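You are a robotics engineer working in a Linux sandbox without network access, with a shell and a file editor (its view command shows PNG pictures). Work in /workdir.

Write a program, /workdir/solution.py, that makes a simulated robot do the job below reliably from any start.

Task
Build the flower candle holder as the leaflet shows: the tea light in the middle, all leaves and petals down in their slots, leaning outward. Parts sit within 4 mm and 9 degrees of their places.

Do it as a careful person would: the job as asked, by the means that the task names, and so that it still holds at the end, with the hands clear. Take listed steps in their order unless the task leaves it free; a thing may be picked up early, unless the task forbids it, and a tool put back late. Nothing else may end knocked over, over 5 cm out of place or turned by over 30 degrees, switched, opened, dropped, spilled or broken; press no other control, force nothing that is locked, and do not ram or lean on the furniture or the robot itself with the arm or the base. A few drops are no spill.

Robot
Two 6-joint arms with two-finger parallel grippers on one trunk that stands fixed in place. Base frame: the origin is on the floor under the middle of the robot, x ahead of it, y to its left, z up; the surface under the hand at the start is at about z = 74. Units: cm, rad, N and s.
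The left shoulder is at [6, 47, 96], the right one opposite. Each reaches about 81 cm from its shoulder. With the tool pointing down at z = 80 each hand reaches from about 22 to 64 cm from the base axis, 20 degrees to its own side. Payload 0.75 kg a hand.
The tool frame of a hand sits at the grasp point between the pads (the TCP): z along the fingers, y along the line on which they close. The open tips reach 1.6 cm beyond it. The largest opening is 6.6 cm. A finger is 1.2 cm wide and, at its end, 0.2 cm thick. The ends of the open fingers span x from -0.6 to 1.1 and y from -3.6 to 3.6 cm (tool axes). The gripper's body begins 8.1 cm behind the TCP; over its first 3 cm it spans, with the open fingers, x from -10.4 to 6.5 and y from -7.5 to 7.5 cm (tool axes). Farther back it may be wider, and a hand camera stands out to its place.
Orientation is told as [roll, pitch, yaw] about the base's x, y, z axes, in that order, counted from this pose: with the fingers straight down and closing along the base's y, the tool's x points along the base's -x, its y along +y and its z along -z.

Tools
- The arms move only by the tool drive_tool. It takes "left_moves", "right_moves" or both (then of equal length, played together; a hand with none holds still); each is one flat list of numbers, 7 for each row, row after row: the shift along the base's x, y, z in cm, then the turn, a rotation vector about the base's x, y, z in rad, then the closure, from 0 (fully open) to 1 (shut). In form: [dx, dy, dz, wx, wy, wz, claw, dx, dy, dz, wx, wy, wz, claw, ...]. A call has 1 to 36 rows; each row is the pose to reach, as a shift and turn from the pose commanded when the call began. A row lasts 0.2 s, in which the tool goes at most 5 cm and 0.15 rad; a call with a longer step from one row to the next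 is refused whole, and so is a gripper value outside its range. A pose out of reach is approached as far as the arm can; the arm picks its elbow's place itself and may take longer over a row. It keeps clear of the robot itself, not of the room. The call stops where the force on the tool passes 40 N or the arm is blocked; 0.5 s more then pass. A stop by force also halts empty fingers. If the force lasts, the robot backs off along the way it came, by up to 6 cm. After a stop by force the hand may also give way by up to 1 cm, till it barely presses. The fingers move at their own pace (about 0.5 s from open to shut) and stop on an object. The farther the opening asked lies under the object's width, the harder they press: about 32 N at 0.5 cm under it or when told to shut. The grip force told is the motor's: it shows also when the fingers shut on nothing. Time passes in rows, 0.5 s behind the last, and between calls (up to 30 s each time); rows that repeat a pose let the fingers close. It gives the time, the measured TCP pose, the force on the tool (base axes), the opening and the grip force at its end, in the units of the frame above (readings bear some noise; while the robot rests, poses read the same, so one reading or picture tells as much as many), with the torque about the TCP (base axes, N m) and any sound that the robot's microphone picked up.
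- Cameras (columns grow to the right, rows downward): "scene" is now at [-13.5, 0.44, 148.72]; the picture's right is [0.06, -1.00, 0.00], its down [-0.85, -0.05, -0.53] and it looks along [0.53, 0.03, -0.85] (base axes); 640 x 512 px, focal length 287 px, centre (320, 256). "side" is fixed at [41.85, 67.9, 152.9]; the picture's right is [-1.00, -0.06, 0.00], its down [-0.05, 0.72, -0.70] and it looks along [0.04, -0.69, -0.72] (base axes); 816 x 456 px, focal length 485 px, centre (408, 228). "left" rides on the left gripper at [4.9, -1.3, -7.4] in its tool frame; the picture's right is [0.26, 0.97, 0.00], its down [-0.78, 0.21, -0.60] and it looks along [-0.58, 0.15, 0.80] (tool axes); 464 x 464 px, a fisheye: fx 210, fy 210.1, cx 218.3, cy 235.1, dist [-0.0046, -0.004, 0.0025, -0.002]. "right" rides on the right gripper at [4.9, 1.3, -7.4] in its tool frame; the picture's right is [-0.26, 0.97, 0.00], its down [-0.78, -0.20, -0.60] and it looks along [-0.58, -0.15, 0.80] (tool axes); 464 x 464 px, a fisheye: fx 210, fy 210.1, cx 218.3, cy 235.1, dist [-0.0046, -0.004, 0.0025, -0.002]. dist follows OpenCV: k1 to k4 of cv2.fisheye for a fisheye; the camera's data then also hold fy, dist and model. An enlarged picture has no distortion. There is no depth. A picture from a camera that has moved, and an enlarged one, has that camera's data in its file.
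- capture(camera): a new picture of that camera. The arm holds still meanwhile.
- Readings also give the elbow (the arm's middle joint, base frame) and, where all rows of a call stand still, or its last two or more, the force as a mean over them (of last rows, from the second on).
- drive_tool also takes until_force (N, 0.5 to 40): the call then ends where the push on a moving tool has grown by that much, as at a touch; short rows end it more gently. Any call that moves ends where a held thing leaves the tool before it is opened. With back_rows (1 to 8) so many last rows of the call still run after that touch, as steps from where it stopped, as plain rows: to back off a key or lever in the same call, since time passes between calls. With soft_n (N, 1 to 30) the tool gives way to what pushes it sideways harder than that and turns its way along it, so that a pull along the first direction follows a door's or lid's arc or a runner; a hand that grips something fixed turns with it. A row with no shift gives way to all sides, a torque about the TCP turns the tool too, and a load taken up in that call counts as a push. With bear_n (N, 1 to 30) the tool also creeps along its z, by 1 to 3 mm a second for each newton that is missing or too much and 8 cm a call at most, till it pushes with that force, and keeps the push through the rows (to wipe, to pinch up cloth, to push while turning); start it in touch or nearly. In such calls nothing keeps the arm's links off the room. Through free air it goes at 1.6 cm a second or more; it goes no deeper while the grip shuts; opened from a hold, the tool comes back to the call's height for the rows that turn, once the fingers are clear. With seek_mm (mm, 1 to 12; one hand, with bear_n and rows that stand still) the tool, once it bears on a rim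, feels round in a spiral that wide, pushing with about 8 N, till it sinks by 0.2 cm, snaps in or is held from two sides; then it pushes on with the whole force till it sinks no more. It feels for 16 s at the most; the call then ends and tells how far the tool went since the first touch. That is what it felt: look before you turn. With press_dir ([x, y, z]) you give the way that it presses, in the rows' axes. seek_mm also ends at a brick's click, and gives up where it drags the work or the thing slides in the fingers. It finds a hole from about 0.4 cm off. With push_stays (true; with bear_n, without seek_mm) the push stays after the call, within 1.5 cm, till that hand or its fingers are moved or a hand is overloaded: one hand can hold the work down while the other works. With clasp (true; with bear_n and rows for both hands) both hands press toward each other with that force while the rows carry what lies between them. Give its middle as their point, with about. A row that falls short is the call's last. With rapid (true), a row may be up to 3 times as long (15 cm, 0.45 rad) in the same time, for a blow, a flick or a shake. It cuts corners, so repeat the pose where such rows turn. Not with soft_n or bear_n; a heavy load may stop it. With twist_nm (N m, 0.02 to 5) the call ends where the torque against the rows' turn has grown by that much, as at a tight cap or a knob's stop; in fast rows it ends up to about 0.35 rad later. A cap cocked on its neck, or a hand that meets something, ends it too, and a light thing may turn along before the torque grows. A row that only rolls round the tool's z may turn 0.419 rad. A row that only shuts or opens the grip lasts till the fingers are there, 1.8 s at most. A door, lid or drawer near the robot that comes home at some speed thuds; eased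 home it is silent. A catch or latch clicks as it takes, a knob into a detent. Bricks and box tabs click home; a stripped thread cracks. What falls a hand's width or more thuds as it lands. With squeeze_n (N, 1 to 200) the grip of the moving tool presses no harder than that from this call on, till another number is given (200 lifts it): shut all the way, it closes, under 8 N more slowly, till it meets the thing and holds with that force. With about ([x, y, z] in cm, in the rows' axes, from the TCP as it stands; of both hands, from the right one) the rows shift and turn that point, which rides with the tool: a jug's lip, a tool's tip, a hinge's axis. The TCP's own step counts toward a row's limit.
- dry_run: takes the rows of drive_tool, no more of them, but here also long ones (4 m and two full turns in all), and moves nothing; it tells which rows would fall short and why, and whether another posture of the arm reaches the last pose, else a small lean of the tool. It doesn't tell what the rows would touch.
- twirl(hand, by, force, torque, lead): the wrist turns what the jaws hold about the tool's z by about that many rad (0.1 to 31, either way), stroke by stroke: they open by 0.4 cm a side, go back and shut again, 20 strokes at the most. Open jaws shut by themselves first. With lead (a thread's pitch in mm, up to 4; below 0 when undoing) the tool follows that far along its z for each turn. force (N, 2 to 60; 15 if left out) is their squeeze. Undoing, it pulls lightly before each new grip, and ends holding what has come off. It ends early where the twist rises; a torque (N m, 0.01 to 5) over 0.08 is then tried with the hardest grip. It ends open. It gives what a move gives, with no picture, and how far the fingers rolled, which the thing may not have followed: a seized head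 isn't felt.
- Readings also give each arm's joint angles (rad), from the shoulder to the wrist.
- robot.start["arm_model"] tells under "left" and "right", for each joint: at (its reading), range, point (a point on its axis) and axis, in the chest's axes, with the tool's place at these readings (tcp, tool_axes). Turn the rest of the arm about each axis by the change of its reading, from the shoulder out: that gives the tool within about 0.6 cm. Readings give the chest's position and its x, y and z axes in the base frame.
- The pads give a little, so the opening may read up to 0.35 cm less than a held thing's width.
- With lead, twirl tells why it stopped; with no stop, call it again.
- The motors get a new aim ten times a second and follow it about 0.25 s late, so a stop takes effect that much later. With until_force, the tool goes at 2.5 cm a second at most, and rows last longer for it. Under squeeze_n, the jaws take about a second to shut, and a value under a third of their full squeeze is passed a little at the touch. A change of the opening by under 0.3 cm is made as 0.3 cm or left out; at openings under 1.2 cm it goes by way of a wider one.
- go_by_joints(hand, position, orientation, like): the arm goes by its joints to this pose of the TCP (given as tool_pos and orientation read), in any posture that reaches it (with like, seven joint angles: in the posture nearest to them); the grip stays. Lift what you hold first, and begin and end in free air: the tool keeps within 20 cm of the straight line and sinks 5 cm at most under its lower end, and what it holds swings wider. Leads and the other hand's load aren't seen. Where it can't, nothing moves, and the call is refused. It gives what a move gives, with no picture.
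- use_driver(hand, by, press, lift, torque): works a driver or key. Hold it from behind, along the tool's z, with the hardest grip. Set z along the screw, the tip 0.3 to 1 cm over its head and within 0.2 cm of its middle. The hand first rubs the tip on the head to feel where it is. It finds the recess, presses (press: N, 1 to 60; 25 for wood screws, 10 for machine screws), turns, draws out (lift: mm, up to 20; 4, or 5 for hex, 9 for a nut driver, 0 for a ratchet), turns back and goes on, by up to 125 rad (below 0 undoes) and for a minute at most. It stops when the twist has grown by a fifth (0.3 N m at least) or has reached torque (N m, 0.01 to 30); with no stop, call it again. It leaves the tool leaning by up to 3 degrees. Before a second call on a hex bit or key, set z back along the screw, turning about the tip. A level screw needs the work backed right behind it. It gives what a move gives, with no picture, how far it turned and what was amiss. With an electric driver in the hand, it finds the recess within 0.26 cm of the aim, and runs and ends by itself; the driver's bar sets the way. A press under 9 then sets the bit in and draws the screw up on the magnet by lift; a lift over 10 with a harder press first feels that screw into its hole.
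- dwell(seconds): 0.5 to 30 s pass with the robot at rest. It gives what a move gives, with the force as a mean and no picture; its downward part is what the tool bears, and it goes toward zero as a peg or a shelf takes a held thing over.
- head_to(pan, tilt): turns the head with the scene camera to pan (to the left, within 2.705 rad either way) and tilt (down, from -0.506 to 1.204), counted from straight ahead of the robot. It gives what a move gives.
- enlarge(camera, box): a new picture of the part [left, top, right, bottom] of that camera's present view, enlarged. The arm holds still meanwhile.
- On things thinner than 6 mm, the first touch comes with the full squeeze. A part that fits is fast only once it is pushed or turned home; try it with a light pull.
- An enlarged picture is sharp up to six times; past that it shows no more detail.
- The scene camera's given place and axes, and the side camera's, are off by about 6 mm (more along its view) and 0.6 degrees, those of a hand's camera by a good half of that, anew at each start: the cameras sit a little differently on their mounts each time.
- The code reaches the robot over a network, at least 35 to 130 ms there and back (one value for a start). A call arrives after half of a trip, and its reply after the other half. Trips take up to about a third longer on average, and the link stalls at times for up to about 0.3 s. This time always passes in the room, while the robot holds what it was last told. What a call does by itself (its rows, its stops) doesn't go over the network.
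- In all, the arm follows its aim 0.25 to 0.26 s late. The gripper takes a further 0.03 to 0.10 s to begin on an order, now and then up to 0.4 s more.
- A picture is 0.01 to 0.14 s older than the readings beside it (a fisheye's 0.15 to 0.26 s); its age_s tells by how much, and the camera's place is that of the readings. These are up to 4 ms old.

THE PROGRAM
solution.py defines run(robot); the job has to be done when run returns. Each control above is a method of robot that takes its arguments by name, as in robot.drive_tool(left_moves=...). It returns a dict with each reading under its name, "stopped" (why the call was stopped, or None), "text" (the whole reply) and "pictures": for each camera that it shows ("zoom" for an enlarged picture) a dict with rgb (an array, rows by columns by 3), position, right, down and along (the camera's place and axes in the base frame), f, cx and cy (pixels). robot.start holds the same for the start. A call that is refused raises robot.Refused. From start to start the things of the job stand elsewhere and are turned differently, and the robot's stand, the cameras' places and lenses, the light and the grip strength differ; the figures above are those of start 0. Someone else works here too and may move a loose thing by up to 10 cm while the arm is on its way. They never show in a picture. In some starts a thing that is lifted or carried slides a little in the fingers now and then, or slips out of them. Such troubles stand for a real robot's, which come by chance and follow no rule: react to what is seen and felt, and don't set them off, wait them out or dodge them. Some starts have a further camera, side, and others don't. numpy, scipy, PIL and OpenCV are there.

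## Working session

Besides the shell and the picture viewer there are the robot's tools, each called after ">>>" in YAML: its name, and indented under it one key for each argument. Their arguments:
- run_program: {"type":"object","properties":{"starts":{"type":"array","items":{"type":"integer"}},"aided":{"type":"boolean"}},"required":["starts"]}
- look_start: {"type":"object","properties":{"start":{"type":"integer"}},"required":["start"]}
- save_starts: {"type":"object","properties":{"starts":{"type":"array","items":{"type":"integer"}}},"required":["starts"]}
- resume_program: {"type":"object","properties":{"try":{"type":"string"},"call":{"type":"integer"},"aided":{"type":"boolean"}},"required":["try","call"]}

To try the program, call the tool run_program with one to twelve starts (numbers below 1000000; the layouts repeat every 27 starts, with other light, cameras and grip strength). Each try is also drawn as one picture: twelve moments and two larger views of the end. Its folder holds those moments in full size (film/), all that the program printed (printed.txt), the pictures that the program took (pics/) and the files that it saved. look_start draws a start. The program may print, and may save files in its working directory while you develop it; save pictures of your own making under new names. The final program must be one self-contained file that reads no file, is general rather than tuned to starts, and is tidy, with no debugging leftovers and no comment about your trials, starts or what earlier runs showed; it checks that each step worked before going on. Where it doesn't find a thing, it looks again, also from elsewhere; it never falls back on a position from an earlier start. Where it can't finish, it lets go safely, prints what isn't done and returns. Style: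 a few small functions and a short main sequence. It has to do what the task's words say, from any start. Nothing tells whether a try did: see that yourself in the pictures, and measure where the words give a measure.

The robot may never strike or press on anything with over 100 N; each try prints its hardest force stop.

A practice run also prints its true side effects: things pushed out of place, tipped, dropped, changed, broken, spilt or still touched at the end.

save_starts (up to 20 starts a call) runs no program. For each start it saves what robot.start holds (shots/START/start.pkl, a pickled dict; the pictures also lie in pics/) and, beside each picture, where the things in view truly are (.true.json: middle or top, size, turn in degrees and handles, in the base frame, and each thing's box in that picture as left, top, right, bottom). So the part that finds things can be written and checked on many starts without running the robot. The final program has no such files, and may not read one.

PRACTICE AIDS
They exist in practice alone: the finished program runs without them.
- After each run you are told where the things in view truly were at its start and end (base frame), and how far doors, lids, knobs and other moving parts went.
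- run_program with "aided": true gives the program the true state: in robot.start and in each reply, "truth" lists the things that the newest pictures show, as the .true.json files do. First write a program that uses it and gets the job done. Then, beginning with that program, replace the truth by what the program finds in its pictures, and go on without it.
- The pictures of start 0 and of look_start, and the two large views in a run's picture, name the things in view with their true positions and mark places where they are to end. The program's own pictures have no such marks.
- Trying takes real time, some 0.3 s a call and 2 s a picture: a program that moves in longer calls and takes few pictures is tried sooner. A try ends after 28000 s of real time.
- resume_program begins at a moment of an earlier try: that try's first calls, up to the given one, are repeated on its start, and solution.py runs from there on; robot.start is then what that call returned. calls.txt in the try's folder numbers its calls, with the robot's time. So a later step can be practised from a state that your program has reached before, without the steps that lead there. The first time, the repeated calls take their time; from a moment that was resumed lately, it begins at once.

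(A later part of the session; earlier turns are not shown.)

View /workdir/runs/056_start324/film.png

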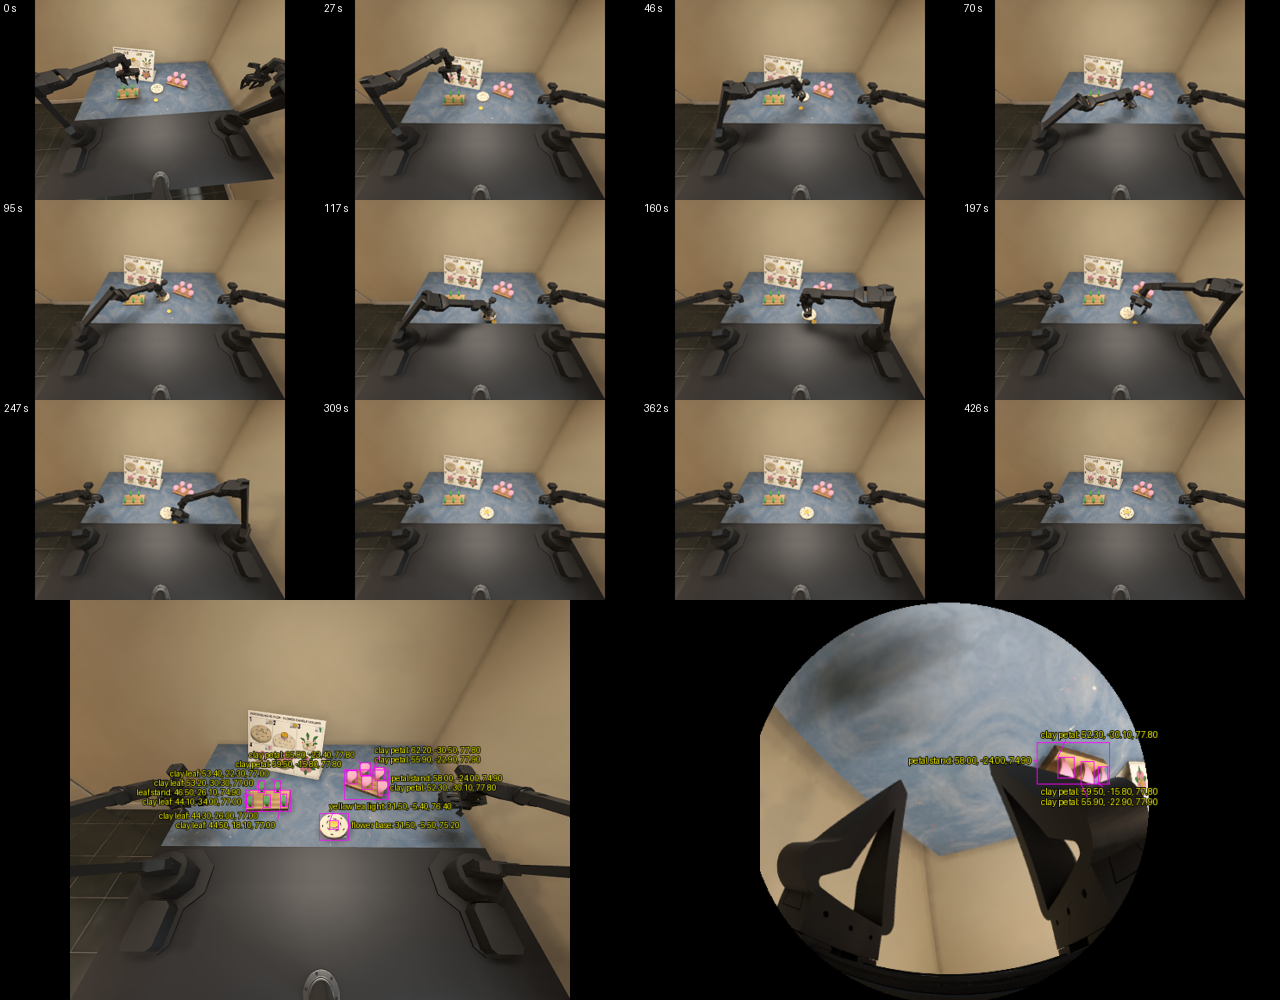

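```bash
cd /workdir; cut -c1-170 runs/056_start324/calls.txt | head -150; ls runs/056_start324/pics | head -120 | tr '\n' ' '
```

```text
1 1.1 s head_to
2 2.5 s go_by_joints
3 3.6 s drive_tool
4 3.7 s enlarge
5 7.8 s drive_tool
6 8.6 s go_by_joints
7 11.1 s go_by_joints
8 12.3 s drive_tool
9 12.4 s enlarge
10 16.3 s drive_tool
11 17.1 s go_by_joints
12 18.7 s drive_tool
13 19.5 s go_by_joints
14 21.1 s drive_tool
15 21.9 s go_by_joints
16 21.9 s enlarge
17 22.1 s enlarge
18 23.5 s drive_tool
19 27.1 s drive_tool
20 27.2 s enlarge
21 30.8 s drive_tool
22 31.6 s go_by_joints
23 33.0 s drive_tool
24 37.6 s drive_tool
25 39.8 s drive_tool
26 39.9 s enlarge
27 42.5 s drive_tool
28 44.7 s drive_tool
29 46.3 s drive_tool
30 48.2 s drive_tool
31 48.3 s enlarge
32 50.5 s drive_tool
33 50.5 s enlarge
34 52.6 s drive_tool
35 52.7 s enlarge
36 54.4 s drive_tool
37 54.5 s enlarge
38 56.1 s drive_tool
39 56.2 s enlarge
40 58.3 s drive_tool
41 59.7 s drive_tool
42 61.7 s drive_tool
43 63.7 s drive_tool
44 66.5 s drive_tool
45 68.1 s drive_tool
46 69.7 s drive_tool
47 71.3 s drive_tool
48 72.9 s drive_tool
49 74.5 s drive_tool
50 75.9 s drive_tool
51 78.0 s drive_tool
52 79.4 s drive_tool
53 81.5 s drive_tool
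54 84.1 s drive_tool
55 86.0 s drive_tool
56 86.1 s enlarge
57 88.7 s drive_tool
58 88.8 s enlarge
59 90.6 s drive_tool
60 92.6 s drive_tool
61 94.6 s drive_tool
62 96.9 s drive_tool
63 99.5 s drive_tool
64 101.9 s drive_tool
65 104.5 s drive_tool
66 107.1 s drive_tool
67 109.7 s drive_tool
68 112.1 s drive_tool
69 114.7 s drive_tool
70 117.3 s drive_tool
71 119.7 s drive_tool
72 121.9 s drive_tool
73 127.8 s drive_tool
74 128.6 s go_by_joints
75 130.2 s drive_tool
76 131.0 s go_by_joints
77 131.1 s enlarge
78 131.3 s enlarge
79 133.1 s drive_tool
80 136.7 s drive_tool
81 136.8 s enlarge
82 140.4 s drive_tool
83 141.2 s go_by_joints
84 142.7 s drive_tool
85 147.4 s drive_tool
86 149.6 s drive_tool
87 149.7 s enlarge
88 153.2 s drive_tool
89 160.0 s drive_tool
90 162.2 s drive_tool
91 162.3 s enlarge
92 165.4 s drive_tool
93 167.6 s drive_tool
94 175.4 s drive_tool
95 176.8 s drive_tool
96 178.8 s drive_tool
97 178.8 s enlarge
98 181.2 s drive_tool
99 181.2 s enlarge
100 183.6 s drive_tool
101 183.7 s enlarge
102 185.6 s drive_tool
103 185.6 s enlarge
104 187.5 s drive_tool
105 187.6 s enlarge
106 189.9 s drive_tool
107 191.5 s drive_tool
108 193.1 s drive_tool
109 193.9 s go_by_joints
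110 196.5 s drive_tool
111 202.9 s drive_tool
112 203.7 s go_by_joints
113 203.8 s enlarge
114 204.1 s enlarge
115 205.4 s drive_tool
116 209.0 s drive_tool
117 209.1 s enlarge
118 212.7 s drive_tool
119 213.5 s go_by_joints
120 214.9 s drive_tool
121 218.5 s drive_tool
122 218.6 s enlarge
123 222.2 s drive_tool
124 223.0 s go_by_joints
125 224.4 s drive_tool
126 228.8 s drive_tool
127 231.1 s drive_tool
128 231.1 s enlarge
129 234.1 s drive_tool
130 236.3 s drive_tool
131 239.9 s drive_tool
132 242.1 s drive_tool
133 242.2 s enlarge
134 244.3 s drive_tool
135 244.4 s enlarge
136 246.8 s drive_tool
137 246.9 s enlarge
138 248.5 s drive_tool
139 248.6 s enlarge
140 250.7 s drive_tool
141 253.3 s drive_tool
142 255.5 s drive_tool
143 260.1 s drive_tool
144 262.1 s drive_tool
145 262.2 s enlarge
146 265.0 s drive_tool
147 265.1 s enlarge
148 265.2 s enlarge
149 267.1 s drive_tool
150 267.2 s enlarge
000_left.json 000_left.png 000_right.json 000_right.png 000_scene.json 000_scene.png 000_side.json 000_side.png 004_zoom.json 004_zoom.png 010_zoom.json 010_zoom.png 019_zoom.json 019_zoom.png 020_zoom.json 020_zoom.png 024_zoom.json 024_zoom.png 032_zoom.json 032_zoom.png 038_zoom.json 038_zoom.png 040_zoom.json 040_zoom.png 043_zoom.json 043_zoom.png 045_zoom.json 045_zoom.png 047_zoom.json 047_zoom.png 069_zoom.json 069_zoom.png 072_zoom.json 072_zoom.png 096_zoom.json 096_zoom.png 097_zoom.json 097_zoom.png 101_zoom.json 101_zoom.png 108_zoom.json 108_zoom.png 113_zoom.json 113_zoom.png 120_zoom.json 120_zoom.png 122_zoom.json 122_zoom.png 124_zoom.json 124_zoom.png 127_zoom.json 127_zoom.png 129_zoom.json 129_zoom.png 138_zoom.json 138_zoom.png 139_zoom.json 139_zoom.png 143_zoom.json 143_zoom.png 148_zoom.json 148_zoom.png 155_zoom.json 155_zoom.png 161_zoom.json 161_zoom.png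 163_zoom.json 163_zoom.png 166_zoom.json 166_zoom.png 168_zoom.json 168_zoom.png 175_zoom.json 175_zoom.png 177_zoom.json 177_zoom.png 178_zoom.json 178_zoom.png 180_zoom.json 180_zoom.png 181_zoom.json 181_zoom.png 183_zoom.json 183_zoom.png 184_zoom.json 184_zoom.png 187_zoom.json 187_zoom.png 188_zoom.json 188_zoom.png 191_zoom.json 191_zoom.png 192_zoom.json 192_zoom.png 195_zoom.json 195_zoom.png 196_zoom.json 196_zoom.png 198_zoom.json 198_zoom.png 199_zoom.json 199_zoom.png 202_zoom.json 202_zoom.png 203_zoom.json 203_zoom.png 208_zoom.json 208_zoom.png 214_zoom.json 214_zoom.png 219_zoom.json 219_zoom.png 225_zoom.json 225_zoom.png 230_zoom.json 230_zoom.png 235_zoom.json 235_zoom.png 241_zoom.json 241_zoom.png 
```

```bash
cd /workdir; wc -l src/*; cat src/z_main.py src/k_base.py
```

```text
   81 src/a_geometry.py
   94 src/b_kit.py
  160 src/c_vision.py
  222 src/d_arm.py
  214 src/e_find.py
  227 src/f_pick.py
  109 src/h_place.py
  145 src/j_stray.py
   67 src/k_base.py
  227 src/z_main.py
 1546 total


# ---------------------------------------------------------------- the job

MOST_SETBACKS, HOPELESS = 25, 99


class Job:
    """Both arms, the flower and the last survey of the table."""

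    def __init__(self, robot):
        self.robot, self.flower, self.first_view, self.scene = robot, Flower(), None, None
        self.arms = Arm(robot, 'left'), Arm(robot, 'right')
        self.handicaps = {}  # of the seats, for the thing in hand; none if it is held so that it can't go in
        self.tried = []  # places where things have been sought
        self.done, self.setbacks = False, 0

    @property
    def holder(self):
        return next((arm for arm in self.arms if arm.part), None)

    def nearest_arm(self, place):
        return self.arms[int(place[1] < -3)]

    def seat(self, part, number):
        return self.flower.level @ part.slots[number]

    def clutter(self, but=None):
        """Points on all that stands about, the flower aside."""
        return np.vstack([self.scene.clutter] + [place + circle(radius, 0, 8) for radius in (1, 2.5) for places in
                                                 self.scene.strays.values() for place in places if place is not but])

    def obstacles(self, but=None):
        return np.vstack([self.clutter(but), self.flower.solid])

    def tries(self, place):
        return sum(np.linalg.norm(place - other) < 4 for other in self.tried)

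    def overviews(self):
        """Pictures of the whole table: from the head, then from each hand."""
        for arm in self.arms:
            arm.park()
        for window in ([150, 150, 490, 400], [90, 100, 550, 440]):
            picture = self.robot.enlarge(camera='scene', box=window)['pictures']['zoom']
            view = View(picture, white_balance(View(picture)))
            self.first_view = self.first_view or view
            yield view
        for arm in self.arms:
            if not arm.part:
                arm.open()
                arm.travel(aim((42, 20 * arm.side, 104)))
                view = arm.look([60, 20, 380, 340])
                arm.park()
                yield view

    def look_around(self, part):
        """Surveys the table, from elsewhere too if the base or one of the things still needed doesn't show."""
        def missing(scene):
            loose = sum(1 if self.tries(place) < 2 else 0.1 for place in scene.strays[part.name])
            return len(self.flower.empty(part)) - len(scene.stock[part.name]) - loose - bool(self.holder)

        scenes, surveys = [], (survey(view, self.first_view, self.flower, self.tries) for view in self.overviews())
        for scene in filter(None, surveys):
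            scenes.append(scene)
            if missing(scene) <= 0:
                break
        if not scenes:
            raise Trouble('the base is not in view')
        stock = max((scene.stock for scene in scenes), key=lambda stock: len(stock[part.name]))
        self.scene = scenes[0]._replace(stock=stock, strays=min(scenes, key=missing).strays)
        if np.linalg.norm((self.scene.base - self.flower.pose[:3, 3])[:2]) > 3:
            self.flower.pose = upright(self.scene.base, heading(self.flower.pose))

    def take(self, picking, number):
        """Takes a thing for a seat; with None, in whatever way is easiest."""
        picking.take(PLACING_GRIPS[picking.part.name], None if number is None else self.seat(picking.part, number))
        self.handicaps = {k: 3 * (k != number) for k in self.flower.empty(picking.part)}

    def take_from_stand(self, part):
        """Takes the part nearest to the robot, for the slot that leaves the easiest moves for all."""
        sources, numbers = self.scene.stock[part.name], self.flower.empty(part)
        arm = self.nearest_arm(sources[0][:3, 3])
        pickings = [Picking(arm, self.flower, ROBOT_FRONT, part, source) for source in sources]
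        costs = np.minimum(HOPELESS, [[picking.best(PLACING_GRIPS[part.name], self.seat(part, k))[0] for k in numbers]
                                      for picking in pickings])
        row, column = min(zip(*linear_sum_assignment(costs)), key=lambda pair: sources[pair[0]][0, 3])
        trace('=====', None, part=part.name, cost=costs[row, column], number=numbers[column])
        self.tried.append(sources[row][:3, 3])
        self.take(pickings[row], numbers[column] if costs[row, column] < HOPELESS else None)

    def ways_to_take(self, picking, detour):
        """Costs of taking a loose thing for each empty seat, and under None of fetching it to lay it down anew."""
        part, where, costs = picking.part, picking.where, {}
        if stands(where) or lies_ready(part, where):
            costs = {k: picking.best(PLACING_GRIPS[part.name], self.seat(part, k))[0] for k in self.flower.empty(part)}
        if not stands(where):
            costs[None] = picking.best(FETCHING_GRIPS[part.name])[0] + detour
        return costs

    def take_loose(self, part, near):
        """Takes a loose thing with the arm that does it best, laying it down anew first if it lies awkwardly."""
        arm, clutter = self.nearest_arm(near), self.clutter(but=near)
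        for detour in (4, 12, 20, 28):
            where = look_for(arm, self.flower, part, near, np.vstack([clutter, self.flower.solid]))
            pickings = [Picking(each, self.flower, clutter, part, where) for each in self.arms]
            ways = {(picking, number): cost + 2 * (picking.arm is not arm) for picking in pickings
                    for number, cost in self.ways_to_take(picking, detour).items()}
            picking, number = min(ways, key=ways.get)
            trace('=====', None, part=part.name + '*', cost=ways[picking, number], number=number, ready=lies_ready(part, where), hand=picking.arm.hand)
            if picking.arm is not arm:
                arm.park()
                arm = picking.arm
            if number is not None:
                return self.take(picking, number)
            trace('fetch')
            picking.take(FETCHING_GRIPS[part.name])
            near = lay_down(arm, picking.obstacles)
        raise Trouble(f'the {part.name} does not come to lie right')

    def take_next(self, part):
        """Takes a loose thing if any is missing from its stand, else one from the stand."""
        stock, near = self.scene.stock[part.name], min(self.scene.strays[part.name], key=self.tries, default=None)
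        self.handicaps = {}
        if near is not None and (not stock or len(stock) < len(self.flower.empty(part)) and self.tries(near) < 4):
            self.tried.append(near)
            self.take_loose(part, near)
        elif stock:
            self.take_from_stand(part)
        else:
            raise Trouble(f'no {part.name} is in view')

    def clear_lane(self, arm, lane):
        """Slides the loose tea light aside if it stands near a line of points."""
        for near in self.scene.strays[LIGHT.name]:
            if gap_to(lane, near) < LANE and self.tries(near) < 2:
                self.tried.append(near)
                clutter, obstacles = self.clutter(but=near), self.obstacles(but=near)
                where = look_for(arm, self.flower, LIGHT, near, obstacles)
                goal = sliding_goal(where[:3, 3], LIGHT.width, obstacles,
                                    lambda spot: 2 * max(0, LANE + 1 - gap_to(lane, spot)) - 0.05 * arm.side * spot[1])
                slide_light(Picking(arm, self.flower, clutter, LIGHT, where), goal, 0)

    def bring_base_near(self):
        """Pulls the base to a free place that both arms reach well."""
        base, clutter = self.flower.level[:3, 3], self.scene.clutter
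        goal = sliding_goal(base, BASE_RADIUS, clutter, lambda spot: max(0, reach_to(self.arms, spot) - EASY_REACH))
        arm = min(self.arms, key=lambda arm: (arm is self.holder, arm is not self.nearest_arm(base)))
        if self.flower.empty(LIGHT):
            self.clear_lane(arm, np.linspace(base, goal, 20))
            pull_by_hollow(arm, self.flower, clutter, goal)
        else:
            pull_by_light(arm, self.flower, clutter, goal)

    def put_in(self):
        """Puts the thing in hand into the easiest seat; if none will do, it is laid down to be taken anew."""
        arm, part = self.holder, self.holder.part
        costs = {k: handicap + seat_strain(arm, part, self.seat(part, k), arm.hold)
                 for k, handicap in self.handicaps.items()}
        if min(costs.values(), default=np.inf) > 15:
            lay_down(arm, self.obstacles())
            raise Trouble(f'the {part.name} could not be put in as it was held')
        number = min(costs, key=costs.get)
        self.handicaps[number] += 6
        put_in(arm, self.flower, part, number)

    def inspect(self):
        """Looks at the finished flower from above; a seat counts as empty again if the background shows there."""
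        for arm in self.arms:
            arm.park()
        arm, flower = self.arms[self.setbacks % 2], self.flower  # after a setback the other hand has a look
        arm.open()
        arm.travel(aim(flower.pose[:3, 3], bearing(arm, flower.pose[:3, 3]), 15) @ pose((-5, 0, -18)))
        view = arm.look()
        flower.find(view, 6)
        for part in KIT:
            trace('final', None, bare=np.round([bare(view, part, flower.pose @ slot @ SLOUCH) for slot in part.slots], 2))
            flower.filled[part.name] = {k for k, slot in enumerate(part.slots)
                                        if bare(view, part, flower.pose @ slot @ SLOUCH) < 0.35}
        self.done = not any(flower.empty(part) for part in KIT)

    def step(self):
        """Adds the next thing in the leaflet's order or, when all are in, checks the whole."""
        part = next((part for part in KIT if self.flower.empty(part)), None)
        if part is None:
            return self.inspect()
        self.look_around(part)
        for _ in range(2):
            if reach_to(self.arms, self.flower.pose[:3, 3]) > LONGEST_REACH:
                self.bring_base_near()
                self.look_around(part)
        if not self.holder:
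            self.take_next(part)
        self.put_in()

    def attempt(self, action):
        """Runs a step, first opening any fingers that have lost their thing."""
        try:
            for arm in self.arms:
                if arm.part and arm.opening < arm.gripped - 0.5:
                    arm.open()
            action()
        except (Trouble, self.robot.Refused) as trouble:
            self.setbacks += 1
            print('Setback:', trouble)
            trace('TROUBLE', None, why=str(trouble)[:90])

    def prepare(self):
        self.robot.head_to(pan=0, tilt=0.9)
        for arm in self.arms:
            arm.calibrate()
            arm.park()

    def let_go(self):
        if self.holder:
            lay_down(self.holder, self.obstacles())


def run(robot):
    job = Job(robot)
    job.attempt(job.prepare)
    while not job.done and job.setbacks < MOST_SETBACKS:
        job.attempt(job.step)
    job.attempt(job.let_go)
    for arm in job.arms:
        job.attempt(arm.park)
    if not job.done:
        print('Not finished. Empty seats:', {part.name: len(job.flower.empty(part)) for part in KIT})


# ---------------------------------------------------------------- moving the base

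EASY_REACH, LONGEST_REACH, LANE = 54.5, 59.0, 10.5


def sliding_goal(start, radius, obstacles, drawback):
    """The best place to slide a round thing to, straight past obstacles; 'drawback' rates the places themselves."""
    def cost(spot):
        gaps = tree.query(np.linspace(start[:2], spot[:2], 12)[1:])[0] - radius
        return drawback(spot) + 0.1 * np.linalg.norm(spot - start) + 3 * max(0, 1 - gaps.min()) + max(0, 5 - gaps[-1])

    tree = KDTree(obstacles[:, :2])
    return min(box(range(28, 46), range(-20, 21), start[2:]), key=cost)


def slide_light(picking, goal, pressure):
    """Slides the tea light, and whatever it sits in, to a place; 'pressure' is how far below that the arm aims."""
    picking.grip(PLACING_GRIPS[LIGHT.name])
    arm, start, way = picking.arm, picking.arm.tool, (goal - picking.where[:3, 3]) * (1, 1, 0)
    trace('slide', None, at=picking.where[:3, 3], way=way, hand=arm.hand)
    try:
        for share in np.linspace(0, 1, int(np.linalg.norm(way) / 3) + 3):
            arm.move_joints(arm.solve(pose(way * share - (0, 0, pressure)) @ start), 0.7, free=False)
    finally:
        arm.release(LIGHT.width)


def pull_by_light(arm, flower, clutter, goal):
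    """Pulls the base by the tea light in it, and checks that this still sits."""
    slide_light(Picking(arm, flower, clutter, LIGHT, flower.level @ LIGHT.slots[0]), goal, 1)
    flower.pose = upright(goal, heading(flower.pose))
    flower.filled[LIGHT.name].clear()
    view = arm.look()
    flower.find(view, 4)
    check_seated(view, flower, LIGHT, 0)


def easiest_touch(arm, place, obstacles):
    """Azimuth and pitch of the easiest way to bring the fingertips to a place."""
    def cost(turn, pitch):
        tool = tip_at(place, bearing(arm, place) + turn, pitch)
        return 2 * arm.strain_near(tool) + (pitch / 15) ** 2 + (turn / 90) ** 2 + crowding(tool, obstacles, 0)

    turn, pitch = min(itertools.product(range(-90, 91, 15), range(6, 46, 3)), key=lambda angles: cost(*angles))
    return bearing(arm, place) + turn, pitch


def pull_by_hollow(arm, flower, clutter, goal):
    """Pulls the empty base with the fingertips in its middle."""
    arm.open()
    for height, radius in ((9, 12), (2.5, 3)):
        azimuth, pitch = easiest_touch(arm, flower.level[:3, 3], clutter)
        tool = tip_at(flower.level[:3, 3] + (0, 0, height), azimuth, pitch)
        arm.travel(tool) if height > 5 else arm.move(tool, 2)
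        flower.find(arm.look(), radius)
    base = flower.pose[:3, 3]
    trace('drag', None, base=base, goal=goal, azimuth=azimuth, pitch=pitch, hand=arm.hand)
    arm.open(1.0)
    arm.move(tip_at(base + (0, 0, 0.8), azimuth, pitch), 1)
    way = (goal - base) * (1, 1, 0) * (1 + 1.2 / np.linalg.norm(goal - base))
    for share in np.linspace(0, 1, int(np.linalg.norm(way) / 3) + 3):
        tool = tip_at(base + way * share - (0, 0, HOLE_DEPTH + 1), azimuth, pitch - max(0, pitch - 15) * share)
        arm.move_joints(arm.solve(tool), 0.7, free=False)
    arm.move(raised(arm.tool, 3), 1)
    flower.pose = upright(goal, heading(flower.pose))
```

```bash
cd /workdir; cat src/a_geometry.py src/b_kit.py src/d_arm.py
```

```text
"""Builds the flower candle holder: tea light, five leaves, five petals.

Poses are 4x4 matrices in the robot's base frame; lengths are in cm.
"""
import itertools
from collections import namedtuple

import cv2
import numpy as np
from scipy.interpolate import CubicSpline
from scipy.optimize import linear_sum_assignment
from scipy.spatial import KDTree
from scipy.spatial.transform import Rotation

# ---------------------------------------------------------------- geometry

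DOWN = np.diag([-1.0, 1.0, -1.0])


def pose(place=(0, 0, 0), turn=(0, 0, 0)):
    matrix = np.eye(4)
    matrix[:3, :3] = cv2.Rodrigues(np.array(turn, float))[0]
    matrix[:3, 3] = place
    return matrix


def frame(axes, place):
    return pose(place, Rotation.from_matrix(axes).as_rotvec())


def inverse(matrix):
    return np.linalg.inv(matrix)


def apply(matrix, points):
    return np.asarray(points, float) @ matrix[:3, :3].T + matrix[:3, 3]


def turn_of(matrix):
    return Rotation.from_matrix(matrix[:3, :3]).as_rotvec()


def angle_between(a, b):
    return np.arccos(np.clip((np.sum(a[:3, :3] * b[:3, :3]) - 1) / 2, -1, 1))


def heading(matrix):
    return np.arctan2(matrix[1, 0], matrix[0, 0])


def upright(place, yaw=0.0):
    return pose(place, (0, 0, yaw))


def raised(matrix, height):
    return pose((0, 0, height)) @ matrix


def swung(degrees, about):
    """A turn about the y axis through a point."""
    return pose(about, (0, np.radians(degrees), 0)) @ pose(np.negative(about))


def aim(place, azimuth=0.0, pitch=0.0, roll=0.0, twist=0.0):
    """Tool at a place, fingers leaning from straight down toward an azimuth (degrees)."""
    turn = Rotation.from_euler('ZXY', [azimuth, roll, -pitch], degrees=True).as_matrix()
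    return frame(turn @ DOWN, place) @ upright((0, 0, 0), np.radians(twist))


def circle(radius, z, count=60):
    angle = np.linspace(0, 2 * np.pi, count, endpoint=False)
    return np.c_[radius * np.cos(angle), radius * np.sin(angle), np.full(count, z)]


def box(xs, ys, zs):
    return np.array(list(itertools.product(xs, ys, zs)), float)


def slab(length, width, heights):
    return box((-length / 2, length / 2), (-width / 2, width / 2), heights)


# ---------------------------------------------------------------- the kit

UNSEEN, FINGER, DARK, CLOTH, CREAM, WOOD, WAX, GREEN, PINK = range(9)

# The outline of a union of convex pieces, with the colours expected on its two sides.
Shape = namedtuple('Shape', 'pieces inside outside by_warmth', defaults=[False])
Part = namedtuple('Part', 'name colour shape solid face waist width depth tab slots rests')

TABLE_TOP, STAND_TOP, BASE_TOP = 74.0, 75.8, 76.4
STAND_SLOTS = [(-4.5, -8), (-4.5, 0), (-4.5, 8), (4.5, -4), (4.5, 4)]
BASE_RADIUS, HOLE_DEPTH = 6.3, 0.7
LIGHT_RADIUS, LIGHT_HEIGHT = 1.9, 1.65
TAB_LENGTH, TAB_THICKNESS, SLOT_PLAY = 1.3, 0.5, 0.04
TAB_MIDDLE = (0, 0, -0.6)
SLOUCH = swung(3, TAB_MIDDLE)  # a free part leans outward by its slot's play


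def blade_surface(length, widths, leans, thickness, cupping, squareness):
    """Rings of points along a blade that rises from the origin and leans toward x."""
    def along(values, where):
        return CubicSpline(np.linspace(0, 1, len(values)), values)(where)

    station = np.linspace(0, 0.99, 30)[:, None]
    share, fine = np.sin(station * np.pi / 2), np.linspace(0.0025, 0.9975, 200)
    spine = np.r_[0, np.cumsum(np.exp(1j * along(leans, fine)))] * length / len(fine)
    spine = np.interp(share, np.linspace(0, 1, len(spine)), spine)
    width, depth = along([*widths, 0], station), along(thickness, share) / 2
    ring = circle(1, 0, 24)[:, :2].T
    across, through = np.sign(ring) * np.abs(ring) ** squareness
    y = width * across
    off = depth * width / np.hypot(width, depth / 2) * through - along(cupping, share) * y ** 2
    point = spine + 1j * off * np.exp(1j * along(leans, share))
    return np.stack([point.imag, y, point.real], -1)


def resting(solid, waist, swing, roll):
    """The pose of a thing that lies swung and rolled (degrees) on the plane z = 0, its waist over the origin."""
    turned = pose(turn=(np.radians(roll), 0, 0)) @ swung(swing, (0, 0, 0)) @ pose(-waist)
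    return raised(turned, -apply(turned, solid)[:, 2].min())


def make_part(name, colour, tab_width, slot_radius, first_slot, rests, *blade):
    rings = blade_surface(*blade)
    tab = np.vstack([slab(TAB_THICKNESS, tab_width, (0, 0.2 - TAB_LENGTH)),
                     slab(TAB_THICKNESS - 0.24, tab_width - 0.24, (-TAB_LENGTH,))])
    pieces = [tab] + [np.vstack(pair) for pair in zip(rings, rings[1:])]
    widest = rings[rings[:, 0, 1].argmax(), 0]
    slots = [upright((0, 0, 0), np.radians(first_slot + 72 * k)) @ pose((slot_radius, 0, 0)) for k in range(5)]
    others = [c for c in (DARK, CLOTH, CREAM, WOOD, WAX, GREEN, PINK) if c != colour]
    solid, waist = np.vstack([tab, *rings[::2, ::3]]), widest * (1, 0, 1)
    return Part(name, colour, Shape(pieces, [colour], others), solid, rings[3:22:2, 4:9:2].reshape(-1, 3), waist,
                2 * widest[1], TAB_LENGTH, tab_width, slots, [resting(solid, waist, *rest) for rest in rests])


def make_light():
    solid, waist = np.vstack([circle(LIGHT_RADIUS, z, 24) for z in (0, -LIGHT_HEIGHT)]), np.array([0, 0, -0.8])
    wax = Shape([circle(1.82, 0)], [WAX], [FINGER, DARK, CLOTH, CREAM, WOOD], True)
    return Part('tea light', WAX, wax, solid, circle(0.9, 0, 12), waist, 2 * LIGHT_RADIUS, HOLE_DEPTH, None,
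                [pose((0, 0, LIGHT_HEIGHT - HOLE_DEPTH))], [resting(solid, waist, swing, 0) for swing in (0, 90)])


# Of the ways to lie or lean, the first is the one from which a thing can be taken to be put in.
LEAF = make_part('leaf', GREEN, 1.2, 4.9, 36, [(48, 0), (-152, 0), (50, 47), (50, -47)], 6.5,
                 (.621, .743, 1.166, 1.484, 1.433, 1.21, .871, .522, .237, .106),
                 (-.106, .502, 1.107, 1.248, 1.324), (.511, .432, .386), (-.006, -.004, -.146), 0.59)
PETAL = make_part('petal', PINK, 1.6, 3.1, 0,
                  [(57, 0), (-138, 0), (57, 60), (57, -60), (57, 100), (57, -100)], 7.307,
                  (.819, .997, 1.582, 2.203, 2.489, 2.448, 2.236, 1.819, 1.282, .562),
                  (.003, .356, .826, .948, .953), (.504, .645, .52), (.057, .032, .076), 0.86)
LIGHT = make_light()
KIT = LIGHT, LEAF, PETAL

RIM = Shape([np.vstack([circle(6.0, 0), circle(BASE_RADIUS, -0.3)])], [CREAM, WOOD], [DARK, CLOTH])


def placed(shape, where):
    return shape._replace(pieces=[apply(where, piece) for piece in shape.pieces])


def blade_of(part):
    return part.shape._replace(pieces=part.shape.pieces[1:])


def slot_shape(part, numbers):
    mouth = slab(TAB_THICKNESS + SLOT_PLAY, part.tab + SLOT_PLAY, (0,))
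    return Shape([apply(part.slots[k], mouth) for k in numbers], [DARK], [CREAM, WOOD])


def fingertips(opening):
    tip = np.array([(-.2, 0, 1.58), (.8, 0, 1.58), (-.2, .16, 1.58), (.8, .16, 1.58),
                    (-.75, .15, 0), (.95, .15, 0), (-.4, .95, 0), (1.12, .87, 0)]) + (0, opening / 2, 0)
    return Shape([tip, tip * (1, -1, 1)], [FINGER, DARK], [CLOTH, CREAM, WOOD, WAX, GREEN, PINK])


# ---------------------------------------------------------------- arms

UPPER_ARM, FOREARM, HAND = np.array([5.955, 0, 30.0]), 30.0, 19.98
CRANK = np.arctan2(UPPER_ARM[0], UPPER_ARM[2])
LOWEST = np.array([-3.05, -1.81, CRANK + 0.15, -3.05, 0.1, -3.05])
HIGHEST = np.array([3.05, 1.22, 3.1, 3.05, 2.19, 3.05])
USUAL_LAGS = np.array([(-3, -46, -14, -3, -3, -2), (3, -5, -3, 3, 3, 2)]) / 1000
LAG_SPREAD = np.array([3, 10, 5, 1, 1, 1]) / 1000
LAG_PER_CM = np.outer((-0.9, -0.28), (0, 1, 0, 0, 0, 0)) / 1000  # the shoulder sags more with the reach
FULL_OPENING, SQUEEZE, TRAVEL_HEIGHT = 6.6, 30, 90.0
NEAR_EDGE, FAR_EDGE = 19.5, 46.0  # the hand is clear of the robot's body and of the leaflet between these x
WIDE_BOX = [100, 45, 340, 285]


class Trouble(Exception):
    """A step did not work out."""


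class Arm:
    """One arm with its gripper and hand camera; makes up for the sag and friction of its soft joints."""

    def __init__(self, robot, hand):
        self.robot, self.hand, self.reading = robot, hand, robot.start
        self.side = 1 if hand == 'left' else -1
        self.shoulder = np.add(robot.start['arm_model'][hand]['point'][1], robot.start['chest position'])
        self.lens = robot.start['pictures'][hand]
        self.command, self.adrift, self.lags, self.claw = self.angles, False, USUAL_LAGS.copy(), 0.0
        self.gain, self.mount = 1.0, np.zeros(3)
        self.part, self.hold, self.gripped, self.missed = None, None, 0.0, []

    @property
    def tool(self):
        turn = Rotation.from_euler('xyz', self.reading[self.hand + '_orientation']).as_matrix()
        return frame(turn @ DOWN, self.reading[self.hand + '_tool_pos'])

    @property
    def angles(self):
        return self.solve(self.tool)

    @property
    def opening(self):
        return self.reading[self.hand + '_width']

    @property
    def held(self):
        """The pose of the thing in the fingers; 'hold' is the tool's pose in that thing's frame."""
        return self.tool @ inverse(self.hold)

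    def forward(self, q):
        return (upright(self.shoulder, q[0]) @ pose(turn=(0, q[1], 0)) @ pose(UPPER_ARM, (0, q[2], 0))
                @ upright((0, 0, FOREARM), q[3]) @ pose(turn=(0, q[4], 0)) @ upright((0, 0, HAND), q[5]))

    def solve(self, tool):
        """Joint angles for a tool pose, elbow up; the arm comes out straight if the pose is too far."""
        x, y, z = tool[:3, 3] - HAND * tool[:3, 2] - self.shoulder
        upper = np.linalg.norm(UPPER_ARM)
        bend = np.arccos(min(1, (x * x + y * y + z * z - upper ** 2 - FOREARM ** 2) / (2 * upper * FOREARM)))
        lean = np.arctan2(np.hypot(x, y), z) - np.arctan2(FOREARM * np.sin(bend), upper + FOREARM * np.cos(bend))
        waist = np.arctan2(y, x)
        wrist = (pose(turn=(0, 0, waist)) @ pose(turn=(0, lean + bend, 0))).T[:3, :3] @ tool[:3, :3]
        return np.array([waist, lean - CRANK, bend + CRANK, np.arctan2(wrist[1, 2], wrist[0, 2]),
                         np.arccos(min(1, wrist[2, 2])), np.arctan2(wrist[2, 1], -wrist[2, 0])])

    def strain(self, tool):
        """How awkward a pose is: 0 if easy, about 1 near a limit, infinite beyond one."""
        q = self.solve(tool)
        room = np.minimum(q - LOWEST, HIGHEST - q)
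        if room.min() < 0.02 or tool[0, 3] < NEAR_EDGE:
            return np.inf
        return np.sum(np.maximum(0, 1 - room / (0.1, 0.1, 0.6, 0.2, 0.4, 0.2)) ** 2) * 2

    def strain_near(self, tool):
        """The mean strain at a pose and on the ways to it."""
        return (2 * self.strain(tool) + self.strain(raised(tool, 6)) + self.strain(tool @ pose((0, 0, -7)))) / 4

    def reluctance(self, tool):
        """The cost of trying a grip like one that has failed."""
        return sum(6 * np.exp(-(angle_between(tool, other) / 0.5) ** 2 - np.sum((tool - other)[:3, 3] ** 2) / 16)
                   for other in self.missed)

    def rows_for(self, a, b, pace):
        """How many rows the way from one posture to another takes."""
        a, b = self.forward(a), self.forward(b)
        return max(np.linalg.norm((b - a)[:3, 3]) / pace, np.linalg.norm(turn_of(b @ inverse(a))) / 0.12)

    def play(self, path, **options):
        """Drives through a list of joint commands, with further ones between those that lie far apart."""
        path = [self.command] + [np.clip(q, LOWEST, HIGHEST) for q in path]
        path = [q for a, b in zip(path, path[1:]) for q in np.linspace(a, b, int(self.rows_for(a, b, 4) / 1.1) + 2)[1:]]
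        for first in range(0, len(path), 36):
            begin, rows = self.forward(self.command), []
            for q in path[first:first + 36]:
                tool = self.forward(q)
                rows += [*(tool - begin)[:3, 3], *turn_of(tool @ inverse(begin)), self.claw]
            self.reading = self.robot.drive_tool(**{self.hand + '_moves': [float(v) for v in rows]}, **options)
            self.command, self.adrift = q, self.adrift or 'out of reach' in self.reading['text']
            if self.reading['stopped']:
                self.command = self.angles
                raise Trouble(f"{self.hand} arm stopped: {self.reading['stopped']}")

    def line(self, start, end, pace):
        """Joint angles from start to end, with the tool's height changing evenly."""
        marks = np.linspace(start, end, 13)
        path = np.linspace(start, end, int(12 * max(self.rows_for(a, b, pace) for a, b in zip(marks, marks[1:]))) + 2)
        for q, height in zip(path, np.linspace(self.forward(start)[2, 3], self.forward(end)[2, 3], len(path))):
            q[:3] = self.solve(raised(self.forward(q), height - self.forward(q)[2, 3]))[:3]
        return path

    def move_joints(self, q, pace=3.5, free=True):
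        """Brings the joints to q, leading each by its lag. In free air it ends with their friction unloaded."""
        q = np.clip(q, LOWEST, HIGHEST)
        path, moving = self.line(self.angles, q, pace), np.abs(q - self.angles) > 0.0005
        way = (path[-1] > path[-2]).astype(int), np.arange(6)
        reach = np.linalg.norm((apply(self.forward(q), (0, 0, -10)) - self.shoulder)[:2])
        lags = self.lags + LAG_PER_CM * (reach - 50)
        rest = q + lags.mean(0)
        self.play([np.where(moving, step + lags[way], rest) for step in (*path, q, q)] + [rest] * free)
        if free:
            self.lags[way] += 0.5 * moving * (q - self.angles).clip(-0.01, 0.01)
            self.lags = self.lags.clip(USUAL_LAGS - LAG_SPREAD, USUAL_LAGS + LAG_SPREAD)

    def move(self, tool, pace=3.5, free=True):
        if self.strain(tool) == np.inf:
            raise Trouble(f'{self.hand} arm cannot reach {tool[:3, 3].round(1)}')
        self.move_joints(self.solve(tool), pace, free)

    def lean(self, force):
        """Presses down about so many newtons harder, by the shoulder's spring."""
        self.play([self.command + (0, 0.01 * force * share, 0, 0, 0, 0) for share in (0.25, 0.5, 0.75, 1, 1)])

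    def wiggle(self):
        """Lets the hand circle outward by a few millimetres and back, under the same pressure."""
        turn = np.linspace(0, 7 * np.pi, 36)
        swing = np.sin(turn / 7) * np.exp(1j * turn)
        self.play([self.command + (0.007 * s.real, 0, 0, 0, 0.016 * s.imag, 0) for s in swing])

    def touch_down(self):
        """Lowers the hand by small steps until it stays behind or meets a push."""
        start, push = self.tool, np.inf
        for depth in np.arange(0.25, 2.5, 0.25):
            self.move(raised(start, -depth), 0.3, free=False)
            before, push = push, self.reading[self.hand + '_force'][2]
            trace('  down', None, depth=depth, lag=self.tool[2, 3] - start[2, 3] + depth, force=push)
            if self.tool[2, 3] > start[2, 3] - depth + 0.3 or push > before + 5:
                break
        self.move_joints(self.angles)

    def rise(self, height=TRAVEL_HEIGHT):
        """Straight up, as far as the arm's reach allows."""
        if self.tool[2, 3] < height - 1:
            self.move_joints(self.solve(raised(self.tool, height - self.tool[2, 3])), 2.5)

    def travel(self, tool):
        """Up, across and down to a pose; between the side and the far middle it goes round the leaflet."""
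        self.rise()
        if self.adrift:
            self.reset(self.command)
        above = raised(tool, max(0, TRAVEL_HEIGHT - tool[2, 3]))
        inner, outer = sorted((self.tool, above), key=lambda end: end[1, 3])
        if inner[0, 3] > FAR_EDGE + 4 and outer[0, 3] < FAR_EDGE + 4 and outer[1, 3] > inner[1, 3] + 10:
            self.move_joints(self.solve(pose((FAR_EDGE - inner[0, 3], 0, 0)) @ inner))
        self.move_joints(self.solve(above))
        if tool[2, 3] < TRAVEL_HEIGHT:
            self.move(tool, 2.5)

    def park(self):
        self.travel(aim((32, 48 * self.side, TRAVEL_HEIGHT), 0, 20))
        self.reset(self.command)

    def reset(self, q):
        """Goes to a posture by an absolute command; after a move that fell short, the commanded pose is unknown."""
        tool, self.adrift = self.forward(q), False
        self.reading = self.robot.go_by_joints(
            hand=self.hand, position=tool[:3, 3].tolist(), like=np.insert(q, 2, 0).tolist(),
            orientation=Rotation.from_matrix(tool[:3, :3] @ DOWN).as_euler('xyz').tolist())
        self.command = q

    def open(self, opening=FULL_OPENING):
        self.claw, self.part = max(0.0, 1 - opening / FULL_OPENING), None
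        self.play([self.command] * 3)

    def squeeze(self, force):
        self.claw = 1.0
        self.play([self.command] * 6, squeeze_n=force)

    def grasp(self, part, where, width):
        """Shuts the fingers on a thing and checks that they have it by the expected width."""
        self.squeeze(SQUEEZE)
        trace('shut', None, width=self.opening)
        if not width - 0.5 < self.opening < width + (0.1 if width == part.width else 0.5):
            self.open()
            raise Trouble(f'the fingers have missed the {part.name}')
        self.part, self.hold, self.gripped, self.missed = part, inverse(where) @ self.tool, self.opening, []

    def release(self, width):
        """Stops pressing, lets go of a thing and backs off."""
        self.move_joints(self.angles)
        self.open(width + 1.2)
        self.move_joints(self.solve(self.tool @ pose((0, 0, -4))), 1)

    def look(self, window=WIDE_BOX):
        return View(self.robot.enlarge(camera=self.hand, box=window)['pictures']['zoom'], self.gain, self.mount)

    def look_closely(self, view, point, half=32):
        """A narrow picture round a point of an earlier view."""
        x, y, z = apply(inverse(view.camera), point)
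        scale = self.lens['f'] * np.arctan2(np.hypot(x, y), z) / np.hypot(x, y)
        u, v = np.clip((self.lens['cx'] + scale * x, self.lens['cy'] + scale * y), 60, 400)
        return self.look([int(u - half), int(v - half), int(u + half), int(v + half)])

    def calibrate(self):
        """Finds the camera's colour cast and its place relative to the fingers."""
        self.reset(self.solve(aim((38, 14 * self.side, 94), -30 * self.side, 15)))
        self.open()
        picture = self.robot.enlarge(camera=self.hand, box=[120, 120, 340, 340])['pictures']['zoom']
        self.gain = white_balance(View(picture))
        view = View(picture, self.gain)
        seen, _ = fit([view], [fingertips(self.opening)], self.tool, (.1, .1, .1, .5, .5, .5),
                      (1.0, .8, .6, .4, .3, .2, .1, .05))
        self.mount = view.camera[:3, :3].T @ (self.tool - seen)[:3, 3]
```

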